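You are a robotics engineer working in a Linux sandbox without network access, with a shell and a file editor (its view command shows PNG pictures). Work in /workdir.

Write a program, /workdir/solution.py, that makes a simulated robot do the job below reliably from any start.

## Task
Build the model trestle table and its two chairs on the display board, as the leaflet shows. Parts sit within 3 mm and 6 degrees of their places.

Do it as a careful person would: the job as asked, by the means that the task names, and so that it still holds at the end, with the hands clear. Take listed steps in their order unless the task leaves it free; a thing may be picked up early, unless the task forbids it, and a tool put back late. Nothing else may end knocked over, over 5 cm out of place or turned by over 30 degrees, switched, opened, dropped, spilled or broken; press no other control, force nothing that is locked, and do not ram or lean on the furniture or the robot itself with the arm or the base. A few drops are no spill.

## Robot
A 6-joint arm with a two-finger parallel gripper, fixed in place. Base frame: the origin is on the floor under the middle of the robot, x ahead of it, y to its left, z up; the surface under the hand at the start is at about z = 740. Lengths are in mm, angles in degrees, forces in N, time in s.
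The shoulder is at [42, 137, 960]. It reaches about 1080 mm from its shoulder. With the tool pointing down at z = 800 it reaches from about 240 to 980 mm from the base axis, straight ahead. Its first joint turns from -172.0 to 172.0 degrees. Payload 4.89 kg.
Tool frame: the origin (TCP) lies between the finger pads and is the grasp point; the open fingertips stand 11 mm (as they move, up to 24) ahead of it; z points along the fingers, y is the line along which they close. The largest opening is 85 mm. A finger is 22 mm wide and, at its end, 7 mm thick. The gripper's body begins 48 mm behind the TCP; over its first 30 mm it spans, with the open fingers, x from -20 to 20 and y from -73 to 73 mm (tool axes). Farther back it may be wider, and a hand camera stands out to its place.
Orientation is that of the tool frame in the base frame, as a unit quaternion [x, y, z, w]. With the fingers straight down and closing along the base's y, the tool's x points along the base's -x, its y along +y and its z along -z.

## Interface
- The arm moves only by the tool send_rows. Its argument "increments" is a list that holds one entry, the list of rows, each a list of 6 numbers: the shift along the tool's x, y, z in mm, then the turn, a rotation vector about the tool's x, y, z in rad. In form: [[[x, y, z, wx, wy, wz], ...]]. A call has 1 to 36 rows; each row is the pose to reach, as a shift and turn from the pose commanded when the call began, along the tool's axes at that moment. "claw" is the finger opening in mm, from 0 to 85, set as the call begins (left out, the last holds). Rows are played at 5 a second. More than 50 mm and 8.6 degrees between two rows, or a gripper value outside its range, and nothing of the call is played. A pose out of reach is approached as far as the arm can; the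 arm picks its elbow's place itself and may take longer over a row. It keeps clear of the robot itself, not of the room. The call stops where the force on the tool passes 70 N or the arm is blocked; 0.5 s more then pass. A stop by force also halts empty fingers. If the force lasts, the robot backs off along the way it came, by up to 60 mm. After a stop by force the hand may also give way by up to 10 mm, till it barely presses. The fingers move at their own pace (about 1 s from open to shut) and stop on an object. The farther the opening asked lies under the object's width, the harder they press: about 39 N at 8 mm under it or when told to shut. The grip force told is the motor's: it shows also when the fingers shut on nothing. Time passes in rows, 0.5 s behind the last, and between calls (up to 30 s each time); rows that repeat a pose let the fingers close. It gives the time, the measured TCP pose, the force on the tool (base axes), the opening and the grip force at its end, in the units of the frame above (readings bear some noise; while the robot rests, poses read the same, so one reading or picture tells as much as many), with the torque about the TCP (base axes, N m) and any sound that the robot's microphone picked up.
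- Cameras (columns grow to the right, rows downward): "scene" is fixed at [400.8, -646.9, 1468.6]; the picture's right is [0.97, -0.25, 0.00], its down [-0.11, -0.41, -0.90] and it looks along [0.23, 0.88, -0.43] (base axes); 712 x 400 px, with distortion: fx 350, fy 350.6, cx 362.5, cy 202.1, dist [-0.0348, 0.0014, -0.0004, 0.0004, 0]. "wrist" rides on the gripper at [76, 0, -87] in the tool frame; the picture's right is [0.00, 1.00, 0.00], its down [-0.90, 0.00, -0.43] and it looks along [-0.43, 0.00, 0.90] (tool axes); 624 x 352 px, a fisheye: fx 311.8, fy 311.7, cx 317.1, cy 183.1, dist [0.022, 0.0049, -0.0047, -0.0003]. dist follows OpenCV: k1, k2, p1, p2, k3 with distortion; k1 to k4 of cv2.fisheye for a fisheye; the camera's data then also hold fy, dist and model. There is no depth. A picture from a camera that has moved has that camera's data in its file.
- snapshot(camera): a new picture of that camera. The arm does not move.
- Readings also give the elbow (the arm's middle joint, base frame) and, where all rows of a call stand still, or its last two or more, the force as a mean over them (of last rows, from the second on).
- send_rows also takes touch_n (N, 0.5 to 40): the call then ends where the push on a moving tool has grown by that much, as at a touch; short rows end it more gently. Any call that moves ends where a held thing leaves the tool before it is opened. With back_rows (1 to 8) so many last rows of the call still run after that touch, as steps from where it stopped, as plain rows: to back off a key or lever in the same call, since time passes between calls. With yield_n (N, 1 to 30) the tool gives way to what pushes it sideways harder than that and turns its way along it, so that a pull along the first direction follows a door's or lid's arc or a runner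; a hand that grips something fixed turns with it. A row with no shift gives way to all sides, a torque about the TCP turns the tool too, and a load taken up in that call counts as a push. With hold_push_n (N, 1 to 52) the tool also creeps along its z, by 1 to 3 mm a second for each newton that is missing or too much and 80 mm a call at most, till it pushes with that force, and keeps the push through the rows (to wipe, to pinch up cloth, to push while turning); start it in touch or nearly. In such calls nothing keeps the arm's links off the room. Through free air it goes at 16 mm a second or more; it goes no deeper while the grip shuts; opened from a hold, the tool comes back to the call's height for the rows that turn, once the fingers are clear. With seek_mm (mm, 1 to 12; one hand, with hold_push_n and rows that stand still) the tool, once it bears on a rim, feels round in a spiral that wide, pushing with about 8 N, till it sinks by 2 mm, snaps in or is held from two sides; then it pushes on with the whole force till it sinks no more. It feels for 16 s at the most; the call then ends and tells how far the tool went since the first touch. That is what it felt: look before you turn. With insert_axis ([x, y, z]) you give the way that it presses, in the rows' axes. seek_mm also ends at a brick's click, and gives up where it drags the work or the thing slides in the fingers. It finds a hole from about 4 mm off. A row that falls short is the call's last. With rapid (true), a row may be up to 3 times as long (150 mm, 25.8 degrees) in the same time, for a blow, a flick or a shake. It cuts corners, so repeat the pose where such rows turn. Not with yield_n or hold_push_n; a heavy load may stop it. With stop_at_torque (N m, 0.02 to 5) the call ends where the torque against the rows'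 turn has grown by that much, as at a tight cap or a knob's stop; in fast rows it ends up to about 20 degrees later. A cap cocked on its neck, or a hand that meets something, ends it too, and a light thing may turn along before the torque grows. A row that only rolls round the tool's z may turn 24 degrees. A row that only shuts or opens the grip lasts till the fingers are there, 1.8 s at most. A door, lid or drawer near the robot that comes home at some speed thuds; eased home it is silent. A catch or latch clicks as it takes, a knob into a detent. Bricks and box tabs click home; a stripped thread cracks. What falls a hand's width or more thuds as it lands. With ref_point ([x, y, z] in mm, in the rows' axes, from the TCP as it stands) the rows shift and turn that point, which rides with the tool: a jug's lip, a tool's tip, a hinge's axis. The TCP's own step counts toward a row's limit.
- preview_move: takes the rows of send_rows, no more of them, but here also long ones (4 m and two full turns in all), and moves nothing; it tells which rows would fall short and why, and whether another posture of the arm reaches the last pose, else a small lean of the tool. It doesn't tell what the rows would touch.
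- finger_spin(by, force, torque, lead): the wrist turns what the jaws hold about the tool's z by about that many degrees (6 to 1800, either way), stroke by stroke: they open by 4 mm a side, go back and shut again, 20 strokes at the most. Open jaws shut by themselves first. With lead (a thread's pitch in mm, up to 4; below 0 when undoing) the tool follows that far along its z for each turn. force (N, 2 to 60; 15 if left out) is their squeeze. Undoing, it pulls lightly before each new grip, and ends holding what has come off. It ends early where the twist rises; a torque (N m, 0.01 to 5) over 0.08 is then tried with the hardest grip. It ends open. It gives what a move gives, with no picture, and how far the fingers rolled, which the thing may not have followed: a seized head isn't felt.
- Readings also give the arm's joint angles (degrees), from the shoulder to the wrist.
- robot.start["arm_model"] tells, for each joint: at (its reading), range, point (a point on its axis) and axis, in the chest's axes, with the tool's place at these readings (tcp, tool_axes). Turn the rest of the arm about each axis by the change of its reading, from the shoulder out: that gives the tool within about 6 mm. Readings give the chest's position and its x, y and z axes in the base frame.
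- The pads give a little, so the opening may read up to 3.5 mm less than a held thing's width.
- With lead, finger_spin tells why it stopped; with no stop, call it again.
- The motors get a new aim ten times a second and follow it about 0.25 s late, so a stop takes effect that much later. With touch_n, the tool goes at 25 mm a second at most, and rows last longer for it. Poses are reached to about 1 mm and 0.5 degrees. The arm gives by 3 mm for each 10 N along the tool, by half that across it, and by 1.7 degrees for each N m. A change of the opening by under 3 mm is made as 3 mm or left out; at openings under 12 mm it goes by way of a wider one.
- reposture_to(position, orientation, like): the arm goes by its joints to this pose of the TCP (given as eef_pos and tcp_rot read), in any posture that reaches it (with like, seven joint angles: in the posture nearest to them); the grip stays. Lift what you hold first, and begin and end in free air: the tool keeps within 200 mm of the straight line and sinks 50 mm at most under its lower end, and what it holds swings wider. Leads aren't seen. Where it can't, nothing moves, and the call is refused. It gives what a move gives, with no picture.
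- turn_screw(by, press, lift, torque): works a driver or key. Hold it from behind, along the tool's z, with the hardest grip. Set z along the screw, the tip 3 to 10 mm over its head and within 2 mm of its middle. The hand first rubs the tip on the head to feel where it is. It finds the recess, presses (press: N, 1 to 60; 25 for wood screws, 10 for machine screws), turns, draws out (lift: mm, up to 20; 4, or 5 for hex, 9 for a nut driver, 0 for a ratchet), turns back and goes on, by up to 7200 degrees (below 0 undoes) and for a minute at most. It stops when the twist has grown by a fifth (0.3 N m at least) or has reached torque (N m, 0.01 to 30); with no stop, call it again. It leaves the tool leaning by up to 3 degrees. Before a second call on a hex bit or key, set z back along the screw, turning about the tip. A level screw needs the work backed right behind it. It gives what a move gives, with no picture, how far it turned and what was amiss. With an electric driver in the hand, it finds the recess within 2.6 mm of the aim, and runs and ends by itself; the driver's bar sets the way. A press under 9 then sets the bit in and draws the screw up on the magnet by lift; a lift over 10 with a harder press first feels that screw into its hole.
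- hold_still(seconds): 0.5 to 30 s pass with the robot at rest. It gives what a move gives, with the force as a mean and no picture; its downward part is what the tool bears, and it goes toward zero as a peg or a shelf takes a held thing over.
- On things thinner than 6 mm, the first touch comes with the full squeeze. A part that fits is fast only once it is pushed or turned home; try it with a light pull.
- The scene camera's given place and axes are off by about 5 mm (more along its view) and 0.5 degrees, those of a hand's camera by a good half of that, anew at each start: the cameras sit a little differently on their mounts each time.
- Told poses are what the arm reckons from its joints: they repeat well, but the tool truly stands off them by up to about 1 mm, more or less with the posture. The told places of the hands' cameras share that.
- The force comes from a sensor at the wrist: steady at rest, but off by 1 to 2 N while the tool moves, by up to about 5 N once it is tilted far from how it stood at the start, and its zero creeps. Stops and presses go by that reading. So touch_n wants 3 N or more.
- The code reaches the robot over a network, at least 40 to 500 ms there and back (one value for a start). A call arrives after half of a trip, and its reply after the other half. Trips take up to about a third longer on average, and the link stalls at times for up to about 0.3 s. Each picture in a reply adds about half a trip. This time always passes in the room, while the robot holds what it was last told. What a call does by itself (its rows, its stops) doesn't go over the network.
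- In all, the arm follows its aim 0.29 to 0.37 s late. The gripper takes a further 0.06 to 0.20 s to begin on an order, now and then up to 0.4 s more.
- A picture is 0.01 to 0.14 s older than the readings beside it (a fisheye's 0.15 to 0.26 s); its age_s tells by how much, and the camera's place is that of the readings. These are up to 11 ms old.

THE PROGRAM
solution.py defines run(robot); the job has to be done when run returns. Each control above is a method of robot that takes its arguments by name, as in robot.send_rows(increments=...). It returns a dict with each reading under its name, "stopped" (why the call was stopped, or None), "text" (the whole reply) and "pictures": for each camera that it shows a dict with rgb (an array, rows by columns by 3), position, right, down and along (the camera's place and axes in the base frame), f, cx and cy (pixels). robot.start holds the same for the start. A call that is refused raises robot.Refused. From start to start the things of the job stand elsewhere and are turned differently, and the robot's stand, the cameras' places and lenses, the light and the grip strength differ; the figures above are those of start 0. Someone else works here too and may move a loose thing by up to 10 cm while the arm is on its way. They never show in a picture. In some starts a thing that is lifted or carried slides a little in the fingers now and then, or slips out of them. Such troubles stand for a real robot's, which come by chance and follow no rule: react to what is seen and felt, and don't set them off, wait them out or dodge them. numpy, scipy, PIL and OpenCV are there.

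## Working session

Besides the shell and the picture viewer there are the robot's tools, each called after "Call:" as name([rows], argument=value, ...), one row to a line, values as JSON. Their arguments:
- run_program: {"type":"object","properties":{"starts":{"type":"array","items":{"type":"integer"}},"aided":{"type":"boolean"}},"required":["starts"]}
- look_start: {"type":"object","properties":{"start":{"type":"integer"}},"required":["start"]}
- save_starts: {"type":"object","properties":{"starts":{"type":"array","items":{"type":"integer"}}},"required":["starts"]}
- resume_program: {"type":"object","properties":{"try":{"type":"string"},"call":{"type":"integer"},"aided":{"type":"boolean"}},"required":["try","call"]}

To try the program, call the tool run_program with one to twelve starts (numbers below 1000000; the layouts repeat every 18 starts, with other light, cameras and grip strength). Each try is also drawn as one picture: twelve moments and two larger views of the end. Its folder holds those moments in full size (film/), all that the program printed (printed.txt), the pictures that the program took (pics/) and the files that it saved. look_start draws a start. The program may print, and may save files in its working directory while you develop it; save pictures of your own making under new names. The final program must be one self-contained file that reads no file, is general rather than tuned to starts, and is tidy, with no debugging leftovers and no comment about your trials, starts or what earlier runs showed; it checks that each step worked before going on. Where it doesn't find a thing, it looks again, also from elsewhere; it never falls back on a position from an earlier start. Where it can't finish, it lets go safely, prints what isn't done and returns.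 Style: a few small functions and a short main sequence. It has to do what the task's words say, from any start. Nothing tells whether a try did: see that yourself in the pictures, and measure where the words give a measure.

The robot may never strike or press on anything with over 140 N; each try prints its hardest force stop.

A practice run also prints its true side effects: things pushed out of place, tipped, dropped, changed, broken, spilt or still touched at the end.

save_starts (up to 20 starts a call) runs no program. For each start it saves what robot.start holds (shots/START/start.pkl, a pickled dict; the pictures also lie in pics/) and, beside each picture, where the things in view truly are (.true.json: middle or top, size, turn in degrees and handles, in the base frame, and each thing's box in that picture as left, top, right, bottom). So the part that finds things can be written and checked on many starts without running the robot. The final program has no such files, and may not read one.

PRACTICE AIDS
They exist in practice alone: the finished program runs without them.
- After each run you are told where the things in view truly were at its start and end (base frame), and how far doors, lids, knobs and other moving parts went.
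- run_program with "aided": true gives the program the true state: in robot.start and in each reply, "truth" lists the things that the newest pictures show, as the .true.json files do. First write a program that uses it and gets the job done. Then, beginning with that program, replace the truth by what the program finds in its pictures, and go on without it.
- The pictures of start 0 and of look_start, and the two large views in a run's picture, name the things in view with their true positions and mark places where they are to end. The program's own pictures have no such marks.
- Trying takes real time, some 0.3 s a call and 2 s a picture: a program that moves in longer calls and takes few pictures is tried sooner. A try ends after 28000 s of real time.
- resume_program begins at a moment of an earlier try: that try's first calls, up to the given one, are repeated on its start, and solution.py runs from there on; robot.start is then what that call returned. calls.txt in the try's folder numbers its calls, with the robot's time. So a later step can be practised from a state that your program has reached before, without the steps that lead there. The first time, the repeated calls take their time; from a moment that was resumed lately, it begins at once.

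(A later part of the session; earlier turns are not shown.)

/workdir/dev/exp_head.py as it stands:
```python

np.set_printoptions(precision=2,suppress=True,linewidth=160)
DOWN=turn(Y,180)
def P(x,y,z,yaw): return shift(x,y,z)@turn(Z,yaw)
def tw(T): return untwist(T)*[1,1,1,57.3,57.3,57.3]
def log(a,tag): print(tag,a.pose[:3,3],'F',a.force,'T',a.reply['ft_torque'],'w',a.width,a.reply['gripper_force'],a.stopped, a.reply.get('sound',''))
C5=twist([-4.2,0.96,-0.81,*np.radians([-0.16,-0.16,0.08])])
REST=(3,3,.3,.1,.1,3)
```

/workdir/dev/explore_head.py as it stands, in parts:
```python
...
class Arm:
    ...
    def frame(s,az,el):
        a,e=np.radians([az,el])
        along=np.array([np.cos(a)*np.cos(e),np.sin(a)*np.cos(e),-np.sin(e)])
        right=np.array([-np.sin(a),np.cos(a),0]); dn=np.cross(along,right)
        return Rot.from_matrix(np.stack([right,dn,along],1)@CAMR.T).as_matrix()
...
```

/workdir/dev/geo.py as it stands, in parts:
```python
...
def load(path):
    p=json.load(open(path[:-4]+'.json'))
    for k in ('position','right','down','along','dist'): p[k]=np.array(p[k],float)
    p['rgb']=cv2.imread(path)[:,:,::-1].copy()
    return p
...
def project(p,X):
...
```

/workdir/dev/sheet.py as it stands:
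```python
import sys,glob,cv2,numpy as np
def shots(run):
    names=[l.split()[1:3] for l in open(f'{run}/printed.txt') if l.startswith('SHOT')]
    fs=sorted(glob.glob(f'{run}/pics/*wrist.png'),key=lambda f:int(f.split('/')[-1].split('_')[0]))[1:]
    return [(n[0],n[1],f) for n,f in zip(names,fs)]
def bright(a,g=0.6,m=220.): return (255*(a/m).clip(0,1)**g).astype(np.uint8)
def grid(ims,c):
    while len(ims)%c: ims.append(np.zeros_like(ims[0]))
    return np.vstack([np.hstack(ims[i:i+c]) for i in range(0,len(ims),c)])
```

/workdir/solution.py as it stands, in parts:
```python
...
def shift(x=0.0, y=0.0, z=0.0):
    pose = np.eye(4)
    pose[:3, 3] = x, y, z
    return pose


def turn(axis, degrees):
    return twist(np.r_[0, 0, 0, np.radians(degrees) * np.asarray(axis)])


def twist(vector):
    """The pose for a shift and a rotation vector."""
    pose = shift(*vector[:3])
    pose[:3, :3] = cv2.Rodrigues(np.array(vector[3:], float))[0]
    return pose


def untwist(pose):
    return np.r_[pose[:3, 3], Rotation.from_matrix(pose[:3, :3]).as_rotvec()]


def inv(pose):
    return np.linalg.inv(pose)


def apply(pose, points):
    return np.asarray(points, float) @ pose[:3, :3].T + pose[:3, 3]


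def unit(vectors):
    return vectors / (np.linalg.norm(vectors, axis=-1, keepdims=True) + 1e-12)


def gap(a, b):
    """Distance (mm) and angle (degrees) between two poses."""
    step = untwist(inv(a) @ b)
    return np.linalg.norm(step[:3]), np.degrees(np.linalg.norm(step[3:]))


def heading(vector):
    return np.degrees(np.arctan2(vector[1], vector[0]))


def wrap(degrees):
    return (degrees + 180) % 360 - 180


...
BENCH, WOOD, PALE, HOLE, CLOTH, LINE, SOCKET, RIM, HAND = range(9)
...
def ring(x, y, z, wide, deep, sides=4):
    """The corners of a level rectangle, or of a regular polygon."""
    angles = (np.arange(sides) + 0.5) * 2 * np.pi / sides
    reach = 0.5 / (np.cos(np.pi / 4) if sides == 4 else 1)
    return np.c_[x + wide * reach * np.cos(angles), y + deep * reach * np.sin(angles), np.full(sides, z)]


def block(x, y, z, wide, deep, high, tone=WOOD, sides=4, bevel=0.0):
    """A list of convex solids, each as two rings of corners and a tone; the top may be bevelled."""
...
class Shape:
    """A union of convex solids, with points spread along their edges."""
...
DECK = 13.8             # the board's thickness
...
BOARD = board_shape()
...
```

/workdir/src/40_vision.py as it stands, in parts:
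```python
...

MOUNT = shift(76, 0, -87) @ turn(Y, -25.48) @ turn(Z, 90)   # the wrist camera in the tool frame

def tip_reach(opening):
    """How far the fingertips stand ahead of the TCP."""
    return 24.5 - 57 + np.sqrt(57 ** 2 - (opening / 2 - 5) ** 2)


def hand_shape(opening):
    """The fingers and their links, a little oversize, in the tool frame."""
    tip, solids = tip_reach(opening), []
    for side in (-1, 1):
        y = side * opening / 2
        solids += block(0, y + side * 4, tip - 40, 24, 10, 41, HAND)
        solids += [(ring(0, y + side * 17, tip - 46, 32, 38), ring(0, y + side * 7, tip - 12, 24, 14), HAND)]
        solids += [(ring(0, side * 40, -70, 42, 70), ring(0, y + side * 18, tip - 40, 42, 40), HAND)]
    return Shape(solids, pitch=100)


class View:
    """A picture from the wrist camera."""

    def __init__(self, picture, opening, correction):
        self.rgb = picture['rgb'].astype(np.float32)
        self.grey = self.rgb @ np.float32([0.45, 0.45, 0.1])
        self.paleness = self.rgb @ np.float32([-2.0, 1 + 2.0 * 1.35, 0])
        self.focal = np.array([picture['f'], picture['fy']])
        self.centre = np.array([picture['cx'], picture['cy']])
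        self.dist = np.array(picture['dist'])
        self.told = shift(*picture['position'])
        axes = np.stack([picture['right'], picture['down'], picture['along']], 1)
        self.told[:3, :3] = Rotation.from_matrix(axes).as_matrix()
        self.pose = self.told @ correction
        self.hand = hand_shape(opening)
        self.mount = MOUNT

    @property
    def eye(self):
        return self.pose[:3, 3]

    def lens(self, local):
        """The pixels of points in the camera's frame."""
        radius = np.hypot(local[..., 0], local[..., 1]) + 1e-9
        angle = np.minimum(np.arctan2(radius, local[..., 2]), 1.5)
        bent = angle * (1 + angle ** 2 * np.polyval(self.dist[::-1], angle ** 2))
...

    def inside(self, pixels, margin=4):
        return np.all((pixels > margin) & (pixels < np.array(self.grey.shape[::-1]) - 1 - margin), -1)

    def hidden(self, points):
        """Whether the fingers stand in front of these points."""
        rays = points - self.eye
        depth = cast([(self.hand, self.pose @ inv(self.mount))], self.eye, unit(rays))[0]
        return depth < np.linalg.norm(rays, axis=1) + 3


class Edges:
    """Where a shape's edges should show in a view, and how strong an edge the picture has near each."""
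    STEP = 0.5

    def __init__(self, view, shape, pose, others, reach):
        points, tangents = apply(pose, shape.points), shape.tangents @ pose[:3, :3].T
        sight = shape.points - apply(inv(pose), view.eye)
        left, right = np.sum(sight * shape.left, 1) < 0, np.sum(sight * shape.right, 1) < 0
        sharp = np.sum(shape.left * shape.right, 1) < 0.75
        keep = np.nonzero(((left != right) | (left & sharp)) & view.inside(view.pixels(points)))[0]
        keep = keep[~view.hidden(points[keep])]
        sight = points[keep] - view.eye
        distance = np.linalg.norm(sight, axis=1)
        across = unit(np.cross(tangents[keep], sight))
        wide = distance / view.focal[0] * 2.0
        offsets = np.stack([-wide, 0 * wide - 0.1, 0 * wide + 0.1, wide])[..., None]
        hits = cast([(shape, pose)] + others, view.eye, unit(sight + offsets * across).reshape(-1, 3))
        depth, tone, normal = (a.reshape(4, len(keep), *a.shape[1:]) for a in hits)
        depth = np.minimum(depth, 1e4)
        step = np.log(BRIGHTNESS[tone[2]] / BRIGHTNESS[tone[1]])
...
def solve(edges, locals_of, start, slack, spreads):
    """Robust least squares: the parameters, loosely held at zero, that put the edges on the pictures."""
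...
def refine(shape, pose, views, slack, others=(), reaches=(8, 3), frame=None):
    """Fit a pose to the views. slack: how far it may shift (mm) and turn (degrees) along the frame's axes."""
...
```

```bash
cd /workdir
python3 - <<'EOF'
s=open('src/40_vision.py').read()
s=s.replace("MOUNT = shift(76, 0, -87)","MOUNT = shift(76.5, 0, -86.55)")
s=s.replace("""        self.pose = self.told @ correction
        self.hand = hand_shape(opening)
        self.mount = MOUNT
""","""        self.pose = self.told @ correction
        self.tool = self.told @ inv(MOUNT)
        self.hand = hand_shape(opening)
""")
s=s.replace("[(self.hand, self.pose @ inv(self.mount))]","[(self.hand, self.tool)]")
s=s.replace("""class Edges:""","""    def plan(self, origin, half, cell):
        \"\"\"The picture as it falls on a square of the plane z = 0 of origin, and where that is in sight.\"\"\"
        steps = np.arange(-half, half + cell / 2, cell)
        points = apply(origin, np.stack([*np.meshgrid(steps, steps), np.zeros((len(steps),) * 2)], -1))
        pixels = self.pixels(points).astype(np.float32)
        return (cv2.remap(self.rgb, pixels, None, cv2.INTER_LINEAR),
                cv2.remap(self.clear, pixels, None, cv2.INTER_NEAREST) > 0)


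class Edges:""").replace("+ 3\n\n\n    def plan","+ 3\n\n    def plan")
s=s.replace("""        self.hand = hand_shape(opening)
""","""        self.clear = np.zeros(self.grey.shape, np.uint8)
        self.clear[2:-2, 2:-2] = 1
        for corners in hand_shape(opening).rings:
            lines = corners[:, None, None] + np.linspace(0, 1, 5)[:, None] * (corners - corners[:, None])[:, :, None]
            outline = cv2.convexHull(np.int32(self.pixels(apply(self.tool, lines.reshape(-1, 3)))))
            cv2.fillConvexPoly(self.clear, outline, 0)
        self.hand = hand_shape(opening)
""")
open('src/40_vision.py','w').write(s)
EOF
cat > src/50_arm.py <<'EOF'


# ---------------------------------------------------------------- the arm

SHOULDER = np.array([60.0, 0.0, 960.0])   # where the first two joint axes cross
BENCH_Z = 740.0


def pointing(point, yaw, lean=0.0):
    """The tool pointing down, its camera on the near side of the heading yaw, its fingers leaning along it."""
    return shift(*point) @ turn(Z, yaw) @ turn(Y, 180 - lean)


def bearing(point):
    return heading(np.asarray(point)[:2] - SHOULDER[:2])


def posture(tool):
    """How far the wrist is from the shoulder (mm) and how far the last joint is rolled (degrees)."""
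    wrist = apply(tool, [0, 0, -242]) - SHOULDER
    swing = turn(Z, heading(wrist) - np.degrees(np.arcsin(min(1, 134 / np.hypot(*wrist[:2])))))
    link = unit(np.cross(tool[:3, 2], swing[:3, 1]))
    stretch = np.linalg.norm(wrist - 134 * swing[:3, 1] - 100 * link)
    return stretch, np.degrees(np.arctan2(link @ tool[:3, 1], -link @ tool[:3, 0]))


def reachable(tool, limit=808.0):
    stretch, roll = posture(tool)
    return 300 < stretch < limit and abs(roll) < 150


class Arm:
    """Moves the tool through poses in the base frame and keeps the latest readings."""

    def __init__(self, robot):
        self.robot, self.correction, self.offset = robot, np.eye(4), np.zeros(3)
        self.read(robot.start)

    def read(self, reply):
        self.reply = reply
        self.pose = shift(*reply['eef_pos'] + self.offset)
        self.pose[:3, :3] = Rotation.from_quat(reply['tcp_rot']).as_matrix()
        self.force, self.width, self.stopped = np.array(reply['wrist_force']), reply['width'], reply['stopped']

    def move(self, *poses, step=40.0, rest=0, **options):
        """Go through the poses in straight lines; tells whether it went all the way."""
        path, last = [], self.pose
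        for pose in poses:
            distance, angle = gap(last, pose)
            count = max(1, int(np.ceil(max(distance / step, angle / 8))))
            path += [last @ twist(untwist(inv(last) @ pose) * (k + 1) / count) for k in range(count)]
            last = pose
        path += [last] * rest
        for first in range(0, len(path), 36):
            rows = [untwist(inv(self.pose) @ pose).tolist() for pose in path[first:first + 36]]
            self.read(self.robot.send_rows(increments=[rows], **options))
            if self.stopped:
                break
        return not self.stopped

    def nudge(self, offset, step=40.0, rest=0, **options):
        """Shift by so much (base axes) from the pose last commanded."""
        count = max(1, int(np.ceil(np.linalg.norm(offset) / step)))
        row = np.r_[np.asarray(offset) @ self.pose[:3, :3], 0, 0, 0]
        rows = [(row * min(k + 1, count) / count).tolist() for k in range(count + rest)]
        self.read(self.robot.send_rows(increments=[rows], **options))

    def grip(self, opening):
        self.nudge([0, 0, 0], claw=float(opening))

    def travel(self, goal, height, **options):
        """Rise to the height, cross over with the wrist turning the free way round, and come down to the goal."""
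        ends = [withdrawn(pose, height) for pose in (self.pose, goal)]
        rolls = [posture(pose)[1] for pose in ends]
        if abs(rolls[0] - rolls[1]) > 120:
            middle = (ends[0][:3, 3] + ends[1][:3, 3]) / 2
            ends.insert(1, withdrawn(pointing(middle, bearing(middle) - np.mean(rolls)), height))
        return self.move(*ends, goal, rest=2, **options)

    def look(self):
        """Take a picture; it also tells the tool's pose more finely than the readings do."""
        view = View(self.robot.snapshot(camera='wrist')['pictures']['wrist'], self.width, self.correction)
        self.offset = self.offset + view.tool[:3, 3] - self.pose[:3, 3]
        self.pose = view.tool
        return view


def withdrawn(tool, height):
    """The pose lifted to at least this height, and drawn in as far as the arm needs for that."""
    tool = shift(z=max(0, height - tool[2, 3])) @ tool
    inward = shift(*-4 * unit((tool[:3, 3] - SHOULDER) * [1, 1, 0]))
    for _ in range(80):
        if posture(tool)[0] > 812:
            tool = inward @ tool
    return tool


def vantage(target, yaw, distance, lean=-12.0):
    """A tool pose that has the target in clear sight, as steeply from above as the arm's reach allows."""
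    sight = apply(MOUNT, distance * unit(np.array([0, -0.14, 1])))
    for yaw, lean in [(yaw, lean)] + [(yaw + wrap(bearing(target) - yaw) * min(1, k / 12), lean + 2.5 * k) for k in range(1, 24)]:
        tool = pointing(target, yaw, lean) @ shift(*-sight)
        if reachable(tool):
            break
    return withdrawn(tool, 0)
EOF
cat > src/60_board.py <<'EOF'


# ---------------------------------------------------------------- the board, and the camera's true mounting

def board_guesses(view):
    """Poses of blue patches about as large as the board, and whether each is wholly in the picture."""
    origin, half, cell = shift(*view.eye[:2], BENCH_Z + DECK), 600, 3
    rgb, seen = view.plan(origin, half, cell)
    rgb = cv2.GaussianBlur(rgb, (0, 0), 1)
    blue = seen & (rgb[..., 2] > 0.74 * rgb[..., 0]) & (rgb[..., 1] > 40)
    blue = cv2.morphologyEx(np.uint8(blue), cv2.MORPH_CLOSE, np.ones((9, 9)))
    blue = cv2.morphologyEx(blue, cv2.MORPH_OPEN, np.ones((5, 5)))
    for outline in cv2.findContours(blue, cv2.RETR_EXTERNAL, cv2.CHAIN_APPROX_SIMPLE)[0]:
        centre, sides, angle = cv2.minAreaRect(outline)
        if abs(max(sides) * cell - 290) < 45 and abs(min(sides) * cell - 220) < 45:
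            place = origin @ shift(*np.array(centre) * cell - half, -DECK)
            yield from (place @ turn(Z, angle + 90 * (sides[0] < sides[1]) + flip) for flip in (0, 180))


def spot_board(view):
    fits = [refine(BOARD, guess, [view], (15, 15, 8, 1, 1, 5), reaches=(16, 8, 3)) for guess in board_guesses(view)]
    pose, quality = max(fits, key=lambda fit: fit[1], default=(None, 0))
    print('board', [round(q, 2) for _, q in fits])
    return pose if quality > 0.3 else None


def find_board(arm):
    """Look over the bench, ever farther to the sides, till the board shows."""
    ahead = bearing(arm.pose[:3, 3])
    for swing in (0, 20, 40, 60, -20, -40, -60, 80, -80):
        for radius in (620, 480, 760):
            point = apply(turn(Z, ahead + swing), [radius, 0, 0]) + [*SHOULDER[:2], BENCH_Z]
            arm.travel(vantage(point, ahead + swing, 520), BENCH_Z + 350, claw=85)
            board = spot_board(arm.look())
            if board is not None:
                return board
    raise Trouble('the display board was not found')


def calibrate(arm, board):
    """See the board from several sides, and fit its pose together with the camera's error on its mount."""
    views, centre = [], apply(board, [0, 0, DECK])
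    for swing, lean, distance in ((0, -20, 330), (-80, -25, 270), (-60, 20, 270), (0, 25, 270), (60, 20, 270), (80, -25, 270), (0, -5, 230)):
        arm.travel(vantage(centre, bearing(centre) + swing, distance, lean), BENCH_Z + 120)
        views.append(arm.look())
    values, slack = np.zeros(12), np.array([5, 5, 5, 0.01, 0.01, 0.01, 10, 10, 5, 0.002, 0.002, 0.1])
    board = shift(*board[:2, 3], BENCH_Z) @ turn(Z, heading(board[:3, 0]))
    for reach in (20, 10, 5, 3):
        for view in views:
            view.pose = view.told @ twist(values[:6])
        edges = [Edges(view, BOARD, board @ twist(values[6:]), [], reach) for view in views]
        values = solve(edges, lambda v: [inv(view.told @ twist(v[:6])) @ board @ twist(v[6:]) for view in views],
                       values, slack, np.geomspace(0.6 * reach, 0.25 * reach, 4))
    arm.correction = twist(values[:6])
    for view in views:
        view.pose = view.told @ arm.correction
    board = board @ twist(values[6:])
    print('calibration', values[:3].round(2), np.degrees(values[3:6]).round(2), board[:3, 3].round(1), round(heading(board[:3, 0]), 1),
          [round(refine(BOARD, board, [view], (1e-3,) * 6, reaches=(3,))[1], 2) for view in views])
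    return board, views


def survey(arm, board):
    """Overlapping pictures of the bench all round the board."""
    views = []
    for y, xs in ((-170, (-350, -130, 90, 290, 480)), (130, (480, 290, 90, -130, -330))):
        for x in xs:
            arm.travel(vantage(apply(board, [x, y, 0]), heading(board[:3, 1]), 400), BENCH_Z + 230)
            views.append(arm.look())
    return views
EOF
cat > dev/e3.py <<'EOF'
class Trouble(Exception): pass
def run(robot):
    import pickle
    a=Arm(robot)
    board=find_board(a); board,views=calibrate(a,board); views2=survey(a,board)
    pickle.dump((board,a.correction,len(views),len(views2)),open('cal.pkl','wb'))
    bad=0
    for r,lean,z in [(900,0,780),(925,0,780),(935,0,780),(1000,20,760),(1010,20,760),(1045,42,755),(1055,42,755)]:
        t=pointing([60+r*.8,r*.6,z],37,lean); d=untwist(inv(a.pose)@t)
        print(r,lean,np.round(posture(t),1),robot.preview_move(increments=[[list(d)]])['text'][:130])
    print(posture(a.pose),a.reply['joint angles'])
EOF
cat src/*.py dev/exp_head.py dev/e3.py > solution.py; cat > dev/t1.py <<'EOF'
from lib import *
v=View(load('runs/005_start5/pics/284_wrist.png'),85,np.eye(4)); v2=View(load('runs/006_start5/pics/'+sorted(os.listdir('runs/006_start5/pics'))[-1]),56,np.eye(4))
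ims=[]
for v in (v,v2):
    a=bright(v.rgb[:,:,::-1]); cv2.drawContours(a,cv2.findContours(v.clear,cv2.RETR_LIST,1)[0],-1,(0,255,0)); ims.append(a)
cv2.imwrite('tmp/a.png',grid(ims,2))
for s in (0,2,4,5): print(spot_board(View(load(f'shots/{s}/pics/000_wrist.png'),85,np.eye(4))))
EOF
python3 dev/t1.py
```

```text
board [np.float64(0.24), np.float64(0.77)]
[[  0.71   0.71   0.   541.02]
 [ -0.71   0.71   0.   441.66]
 [  0.    -0.     1.   742.41]
 [  0.     0.     0.     1.  ]]
board [np.float64(0.31), np.float64(0.78)]
[[  0.71   0.71  -0.   576.47]
 [ -0.71   0.71   0.   548.2 ]
 [  0.     0.     1.   741.64]
 [  0.     0.     0.     1.  ]]
board [np.float64(0.53), np.float64(0.84)]
[[  -0.71    0.71   -0.    796.24]
 [  -0.71   -0.71   -0.   -258.61]
 [  -0.     -0.      1.    731.57]
 [   0.      0.      0.      1.  ]]
board [np.float64(0.34), np.float64(0.75)]
[[  0.71   0.71  -0.   506.11]
 [ -0.71   0.71  -0.   553.34]
 [ -0.     0.     1.   739.57]
 [  0.     0.     0.     1.  ]]
```

View /workdir/tmp/a.png

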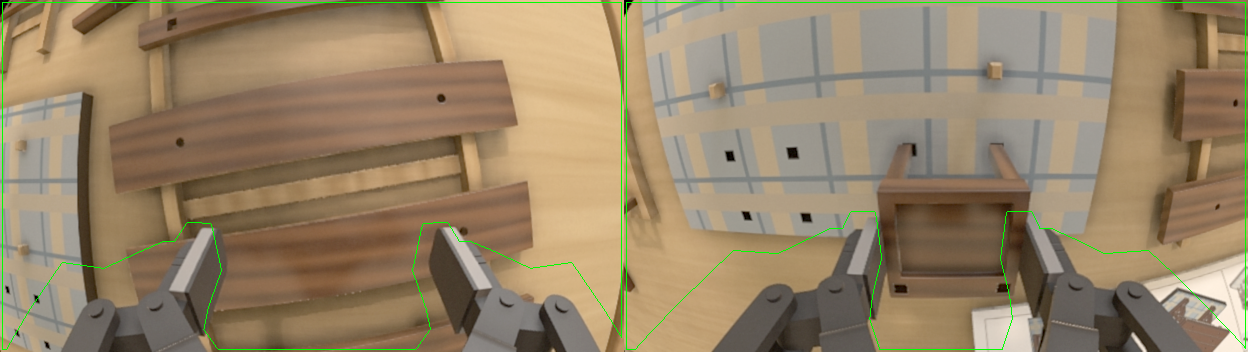

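```bash
cd /workdir; python3 - <<'EOF'
s=open('src/40_vision.py').read()
a=s.index('def hand_shape'); b=s.index('class View')
s=s[:a]+'''@lru_cache(maxsize=None)
def hand_shape(opening):
    """The fingers with their links, then the gripper's body, the camera and the wrist, in the tool frame."""
    tip, solids = tip_reach(opening), []
    for side in (-1, 1):
        rings = [ring(0, side * (opening / 2 + out), tip - back, wide, deep) for out, back, wide, deep in
                 ((3.8, 0, 22, 7.6), (5, 20, 22, 10), (7.5, 37, 24, 15), (10, 37, 39, 20), (16, 46, 39, 32), (17, 56, 39, 32))]
        rings.append(ring(0, side * 38, -85, 39, 68))
        solids += [(rings[k + 1], rings[k], HAND) for k in (0, 1, 3, 4, 5)]
    solids += block(0, 0, -80, 42, 90, 30, HAND) + block(0, 0, -300, 92, 92, 222, HAND, 8)
    solids += block(82, 0, -126, 50, 46, 52, HAND) + block(52, 0, -150, 50, 20, 45, HAND) + block(-52, 0, -150, 40, 46, 50, HAND)
    return Shape(solids, pitch=6)


'''+s[b:]
a=s.index('        self.clear = np.zeros'); b=s.index('    @property')
s=s[:a]+'''        self.clear = np.ones(self.grey.shape, np.uint8)
        for corners in hand_shape(round(opening)).rings[:11]:
            lines = corners[:, None, None] + np.linspace(0, 1, 5)[:, None] * (corners - corners[:, None])[:, :, None]
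            outline = cv2.convexHull(np.int32(self.pixels(apply(self.tool, lines.reshape(-1, 3)))))
            cv2.fillConvexPoly(self.clear, outline, 0)
        self.clear = cv2.erode(self.clear, np.ones((7, 7)), borderValue=0)

'''+s[b:]
a=s.index('    def inside'); b=s.index('    def plan')
s=s[:a]+'''    def sees(self, points):
        """Whether these points are in the picture and clear of the fingers."""
        return map_coordinates(self.clear, self.pixels(points).T[::-1], order=0) > 0

'''+s[b:]
s=s.replace("""& view.inside(view.pixels(points)))[0]
        keep = keep[~view.hidden(points[keep])]
""","""& view.sees(points))[0]
""")
open('src/40_vision.py','w').write(s)
s=open('src/10_geometry.py').read()
s="from functools import lru_cache\n\n"+s
open('src/10_geometry.py','w').write(s)
EOF
cat > dev/t1.py <<'EOF'
from lib import *
import geo
C5=twist([-4.2,0.96,-0.81,*np.radians([-0.16,-0.16,0.08])])
v=View(load('runs/005_start5/pics/284_wrist.png'),85,C5); v2=View(load('runs/006_start5/pics/'+sorted(os.listdir('runs/006_start5/pics'))[-1]),56,C5)
ims=[]
for v in (v,v2):
    a=bright(v.rgb[:,:,::-1]); cv2.drawContours(a,cv2.findContours(v.clear,cv2.RETR_LIST,1)[0],-1,(0,255,0)); ims.append(a[176:])
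top=grid(ims,2); ims=[]
for s in (9,8,13):
    p=load(f'shots/{s}/pics/000_scene.png'); T=View(load(f'shots/{s}/pics/000_wrist.png'),85,np.eye(4)).tool
    c=geo.project(p,apply(T,[0,0,-90])); k=3 if s!=13 else 2
    M=np.array([[k,0,208-k*c[0]],[0,k,230-k*c[1]]]); a=bright(cv2.warpAffine(p['rgb'][:,:,::-1],M,(416,460),flags=cv2.INTER_CUBIC),.45)
    for r in hand_shape(85).rings:
        cv2.polylines(a,[cv2.convexHull(np.int32(geo.project(p,apply(T,r))@M[:,:2].T+M[:,2]))],True,(0,255,0))
    ims.append(a)
cv2.imwrite('tmp/a.png',np.vstack([top,grid(ims,3)]))
EOF
python3 dev/t1.py; cat src/*.py dev/exp_head.py dev/e3.py > solution.py
```

```text
(no output)
```

View /workdir/tmp/a.png

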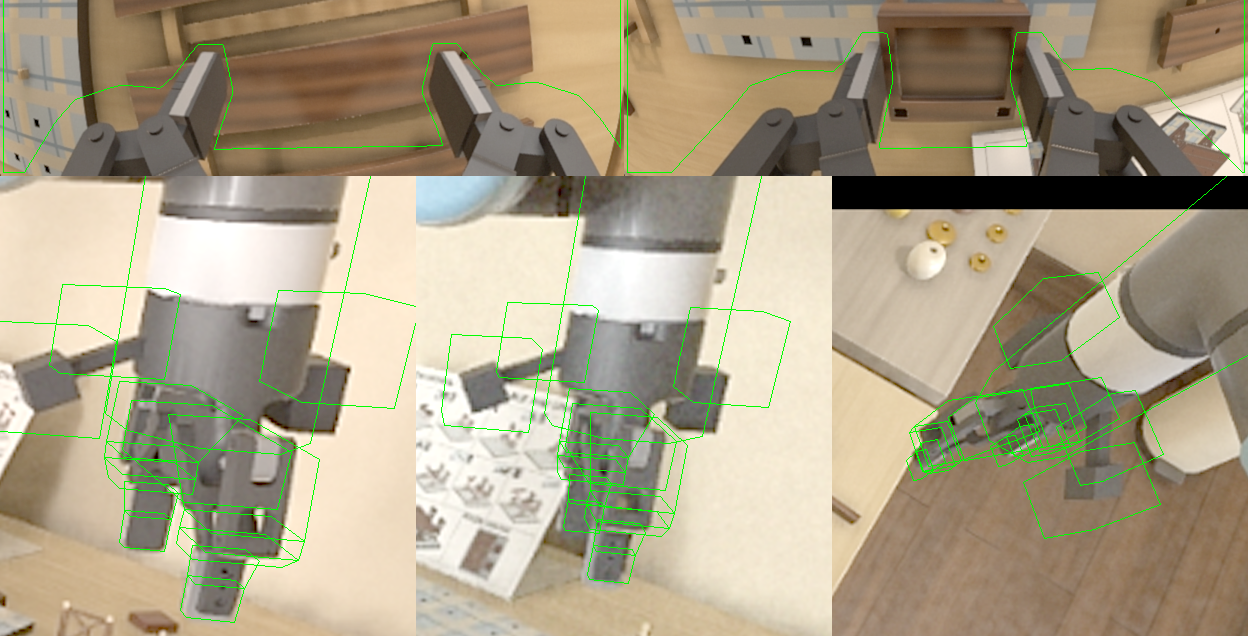

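```bash
cd /workdir && ls -R src dev | head -60 && cat src/10_geometry.py src/20_shapes.py src/30_kit.py
```

```text
dev:
e1.py
e2.py
e3.py
exp_head.py
explore_head.py
geo.py
lib.py
m2.py
m3.py
m4.py
m5.py
measure.py
pmodels.py
sheet.py
t1.py
truth.py

src:
10_geometry.py
20_shapes.py
30_kit.py
40_vision.py
50_arm.py
60_board.py
from functools import lru_cache

import cv2
import numpy as np
from scipy.ndimage import gaussian_filter1d, map_coordinates
from scipy.spatial.transform import Rotation

X, Y, Z = np.eye(3)


# ---------------------------------------------------------------- poses (4 x 4, mm)

def shift(x=0.0, y=0.0, z=0.0):
    pose = np.eye(4)
    pose[:3, 3] = x, y, z
    return pose


def turn(axis, degrees):
    return twist(np.r_[0, 0, 0, np.radians(degrees) * np.asarray(axis)])


def twist(vector):
    """The pose for a shift and a rotation vector."""
    pose = shift(*vector[:3])
    pose[:3, :3] = cv2.Rodrigues(np.array(vector[3:], float))[0]
    return pose


def untwist(pose):
    return np.r_[pose[:3, 3], Rotation.from_matrix(pose[:3, :3]).as_rotvec()]


def inv(pose):
    return np.linalg.inv(pose)


def apply(pose, points):
    return np.asarray(points, float) @ pose[:3, :3].T + pose[:3, 3]


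def unit(vectors):
    return vectors / (np.linalg.norm(vectors, axis=-1, keepdims=True) + 1e-12)


def gap(a, b):
    """Distance (mm) and angle (degrees) between two poses."""
    step = untwist(inv(a) @ b)
    return np.linalg.norm(step[:3]), np.degrees(np.linalg.norm(step[3:]))


def heading(vector):
    return np.degrees(np.arctan2(vector[1], vector[0]))


def wrap(degrees):
    return (degrees + 180) % 360 - 180


# ---------------------------------------------------------------- shapes

BENCH, WOOD, PALE, HOLE, CLOTH, LINE, SOCKET, RIM, HAND = range(9)
BRIGHTNESS = np.array([1.0, 0.45, 1.0, 0.12, 1.0, 0.65, 0.1, 0.25, np.nan])


def ring(x, y, z, wide, deep, sides=4):
    """The corners of a level rectangle, or of a regular polygon."""
    angles = (np.arange(sides) + 0.5) * 2 * np.pi / sides
    reach = 0.5 / (np.cos(np.pi / 4) if sides == 4 else 1)
    return np.c_[x + wide * reach * np.cos(angles), y + deep * reach * np.sin(angles), np.full(sides, z)]


def block(x, y, z, wide, deep, high, tone=WOOD, sides=4, bevel=0.0):
    """A list of convex solids, each as two rings of corners and a tone; the top may be bevelled."""
    neck = ring(x, y, z + high - 1.5 * bevel, wide, deep, sides)
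    solids = [(ring(x, y, z, wide, deep, sides), neck, tone)]
    if bevel:
        solids.append((neck, ring(x, y, z + high, wide - 2 * bevel, deep - 2 * bevel, sides), tone))
    return solids


def patch(x, y, z, wide, deep, tone=HOLE, sides=4):
    """A hole's mouth or a printed line on a level face."""
    return block(x, y, z - 0.02, wide, deep, 0.04, tone, sides)


def slab(outline, thick):
    """A convex outline in x and z, drawn out along y."""
    x, z = np.transpose(outline)
    return [(np.c_[x, 0 * x - thick / 2, z], np.c_[x, 0 * x + thick / 2, z], WOOD)]


def arch(z, inner, outer, thick, way):
    """Half a ring about height z; it bulges upward (way 1) or downward (way -1)."""
    rays = [np.array([np.cos(a), way * np.sin(a)]) for a in np.linspace(0, np.pi, 11)]
    return [solid for a, b in zip(rays, rays[1:])
            for solid in slab(np.array([a * inner, a * outer, b * outer, b * inner]) + [0, z], thick)]


class Shape:
    """A union of convex solids, with points spread along their edges."""

    def __init__(self, solids, pitch=2.0):
        self.tones = np.array([tone for _, _, tone in solids])
        self.corners = np.vstack([np.vstack(solid[:2]) for solid in solids])
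        self.low, self.high = self.corners.min(0), self.corners.max(0)
        self.middle = (self.low + self.high) / 2
        self.rings = [np.vstack(solid[:2]) for solid in solids]
        self.planes = np.tile([0.0, 0, 0, 1], (len(solids), 2 + max(len(s[0]) for s in solids), 1))
        marks = []
        for planes, (a, b, _) in zip(self.planes, solids):
            a2, b2, centre = np.roll(a, -1, 0), np.roll(b, -1, 0), (a + b).mean(0) / 2
            normals = unit(np.vstack([np.cross(a2 - a, b - a), np.cross(a[1] - a[0], a[2] - a[0]),
                                      np.cross(b[1] - b[0], b[2] - b[0])]))
            anchors = np.vstack([a, a[0], b[0]])
            normals *= np.sign(np.sum(normals * (anchors - centre), 1))[:, None]
            planes[:len(normals)] = np.c_[normals, np.sum(normals * anchors, 1)]
            for i in range(len(a)):
                for p, q, other in ((a[i], a2[i], -2), (b[i], b2[i], -1), (a[i], b[i], (i - 1) % len(a))):
                    length = np.linalg.norm(q - p)
                    if length > 1 and (other != -2 or np.linalg.norm(a - b, axis=1).max() > 0.1):
                        count = max(1, int(length / max(pitch, length / 40) + 0.37))
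                        marks += [(p + (q - p) * (k + 1) / (count + 1), (q - p) / length, normals[i], normals[other])
                                  for k in range(count)]
        self.points, self.tangents, self.left, self.right = np.transpose(marks, (1, 0, 2))
        self.hubs = np.array([r.mean(0) for r in self.rings])
        self.radii = np.array([np.linalg.norm(r - hub, axis=1).max() for r, hub in zip(self.rings, self.hubs)])

    def cast(self, eye, rays):
        """Range, tone and face normal of what each ray from the eye meets first."""
        depth, tone, normal = np.full(len(rays), np.inf), np.full(len(rays), BENCH), np.zeros((len(rays), 3))
        hubs = self.hubs - eye
        ray, solid = np.nonzero(np.sum(hubs ** 2, 1) - np.maximum(rays @ hubs.T, 0) ** 2 < self.radii ** 2)
        planes = self.planes[solid]
        slope = np.einsum('npk,nk->np', planes[..., :3], rays[ray]) + 1e-12
        meet = (self.planes[..., 3] - self.planes[..., :3] @ eye)[solid] / slope
        enters = np.where(slope < 0, meet, -np.inf)
        enter, leave = enters.max(1), np.where(slope > 0, meet, np.inf).min(1)
        hits = np.nonzero((enter < leave) & (leave > 0))[0]
        hits = hits[np.argsort(-enter[hits])]
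        depth[ray[hits]], tone[ray[hits]] = enter[hits], self.tones[solid[hits]]
        normal[ray[hits]] = planes[hits, enters[hits].argmax(1), :3]
        return depth, tone, normal


def cast(bodies, eye, rays):
    """Like Shape.cast, for a list of (shape, pose)."""
    depth, tone, normal = np.full(len(rays), np.inf), np.full(len(rays), BENCH), np.zeros((len(rays), 3))
    for shape, pose in bodies:
        hub = apply(pose, shape.middle) - eye
        near = np.nonzero(hub @ hub - np.maximum(rays @ hub, 0) ** 2 < np.sum((shape.high - shape.middle) ** 2))[0]
        if len(near):
            d, t, n = shape.cast(apply(inv(pose), eye), rays[near] @ pose[:3, :3])
            first = d < depth[near]
            depth[near[first]], tone[near[first]], normal[near[first]] = d[first], t[first], n[first] @ pose[:3, :3].T
    return depth, tone, normal


# ---------------------------------------------------------------- the kit (origin under each part's middle)

BOTH = (-1, 1)
DECK = 13.8             # the board's thickness
TABLE_Y = -31.6         # the table's long axis on the board; the chairs stand toward +y


def board_shape():
    solids = block(0, 0, 0, 290.2, 220.2, DECK, RIM) + patch(0, 0, DECK, 290.2, 220.2, CLOTH)
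    for k in range(-2, 2):
        solids += patch(0, 11.5 + 57.2 * k, DECK + 0.03, 288, 3.4, LINE)
    for k in range(-2, 3):
        for y0, y1 in ((-109, -93), (-78, -36), (-21, 21), (37, 78), (94, 109)):
            solids += patch(13.05 + 58 * k, (y0 + y1) / 2, DECK + 0.03, 3.4, y1 - y0, LINE)
    for side in BOTH:
        solids += [s for x in (34.5, 81.5) for y in (52.4, 95.9) for s in patch(side * x, y, DECK + 0.06, 7.2, 7.2, SOCKET)]
        solids += [s for y in BOTH for s in block(side * 78, TABLE_Y + 42.2 * y, DECK, 6.2, 6.2, 8.5, PALE)]
    return Shape(solids, pitch=3)


def frame_shape():
    solids = block(0, 0, 46.2, 55.4, 53.4, 7.3) + block(0, -24.4, 53.5, 55.4, 4.6, 3.5) + block(0, 20.45, 53.5, 55.4, 12.5, 3.5)
    for side in BOTH:
        solids += block(side * 24.95, -3.95, 53.5, 5.5, 36.5, 3.5) + patch(side * 22.5, 21.15, 57, 5.8, 5.8)
        solids += block(side * 23.5, -0.65, 20.3, 3, 43.6, 3)
        solids += block(side * 23.5, -22.4, 0, 7, 7, 46.3) + block(side * 23.5, 21.1, 0, 7, 7, 46.3)
    return Shape(solids)


def splat_shape():
    solids = block(0, 0, 53.2, 45, 4.5, 4.3) + block(0, 0, 16.2, 45, 4.5, 4.3) + block(0, 0, 33, 8, 5, 8)
    for side in BOTH:
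        solids += block(side * 22.5, 0, 0, 5.2, 5.2, 8, PALE) + block(side * 22.5, 0, 8, 6.75, 6.65, 49.5)
        solids += block(side * 22.5, 0, 57.5, 5.2, 5.2, 7.5, PALE, bevel=1)
    return Shape(solids)


def foot_shape():
    solids = slab([(-55.8, 0), (55.8, 0), (55.8, 8.6), (52.4, 12), (-52.4, 12), (-55.8, 8.6)], 17.4)
    for side in BOTH:
        solids += patch(side * 42.2, 0, 12, 6.7, 6.7) + block(side * 23, 0, 12, 6.2, 6.2, 8, PALE, bevel=1)
    return Shape(solids)


def lower_shape():
    return Shape(arch(0, 16.4, 29.7, 13.7, 1) + block(0, 0, 20, 20, 13.7, 9.8) + block(0, 0, 29.8, 8.2, 6.2, 22, PALE, bevel=1))


def upper_shape():
    tenons = [s for side in BOTH for s in block(side * 23, 0, 29.7, 6.1, 6.1, 8, PALE, bevel=1)]
    return Shape(arch(29.7, 16.2, 29.8, 13.7, -1) + block(0, 0, 0, 21, 13.7, 8) + tenons)


def bearer_shape():
    dowels = [s for k in (-1, 0, 1) for s in block(k * 46.2, 0, 8.6, 5.4, 5.4, 8.5, PALE, 8, bevel=1.2)]
    holes = [s for side in BOTH for s in patch(side * 23, 0, 8.6, 6.5, 6.5)]
    return Shape(block(0, 0, 0, 127.8, 15.9, 8.6) + dowels + holes)


def bar_shape(length, width, hole, sides):
    return Shape(block(0, 0, 0, length, width, 8.4) + [s for side in BOTH for s in patch(side * 78, 0, 8.4, *hole, sides=sides)])


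BOARD = board_shape()
SHAPES = {
    'frame': frame_shape(),
    'seat': Shape(block(0, 0, 0.3, 41.2, 33.4, 11.7)),
    'splat': splat_shape(),
    'crest': Shape(block(0, 0, 0, 58.4, 10.3, 16.3)),
    'foot': foot_shape(),
    'lower': lower_shape(),
    'stretcher': bar_shape(207.2, 17.8, (6.6, 8.6), 4),
    'upper': upper_shape(),
    'bearer': bearer_shape(),
    'plank': bar_shape(259.4, 43.7, (5.8, 5.8), 8),
}
```

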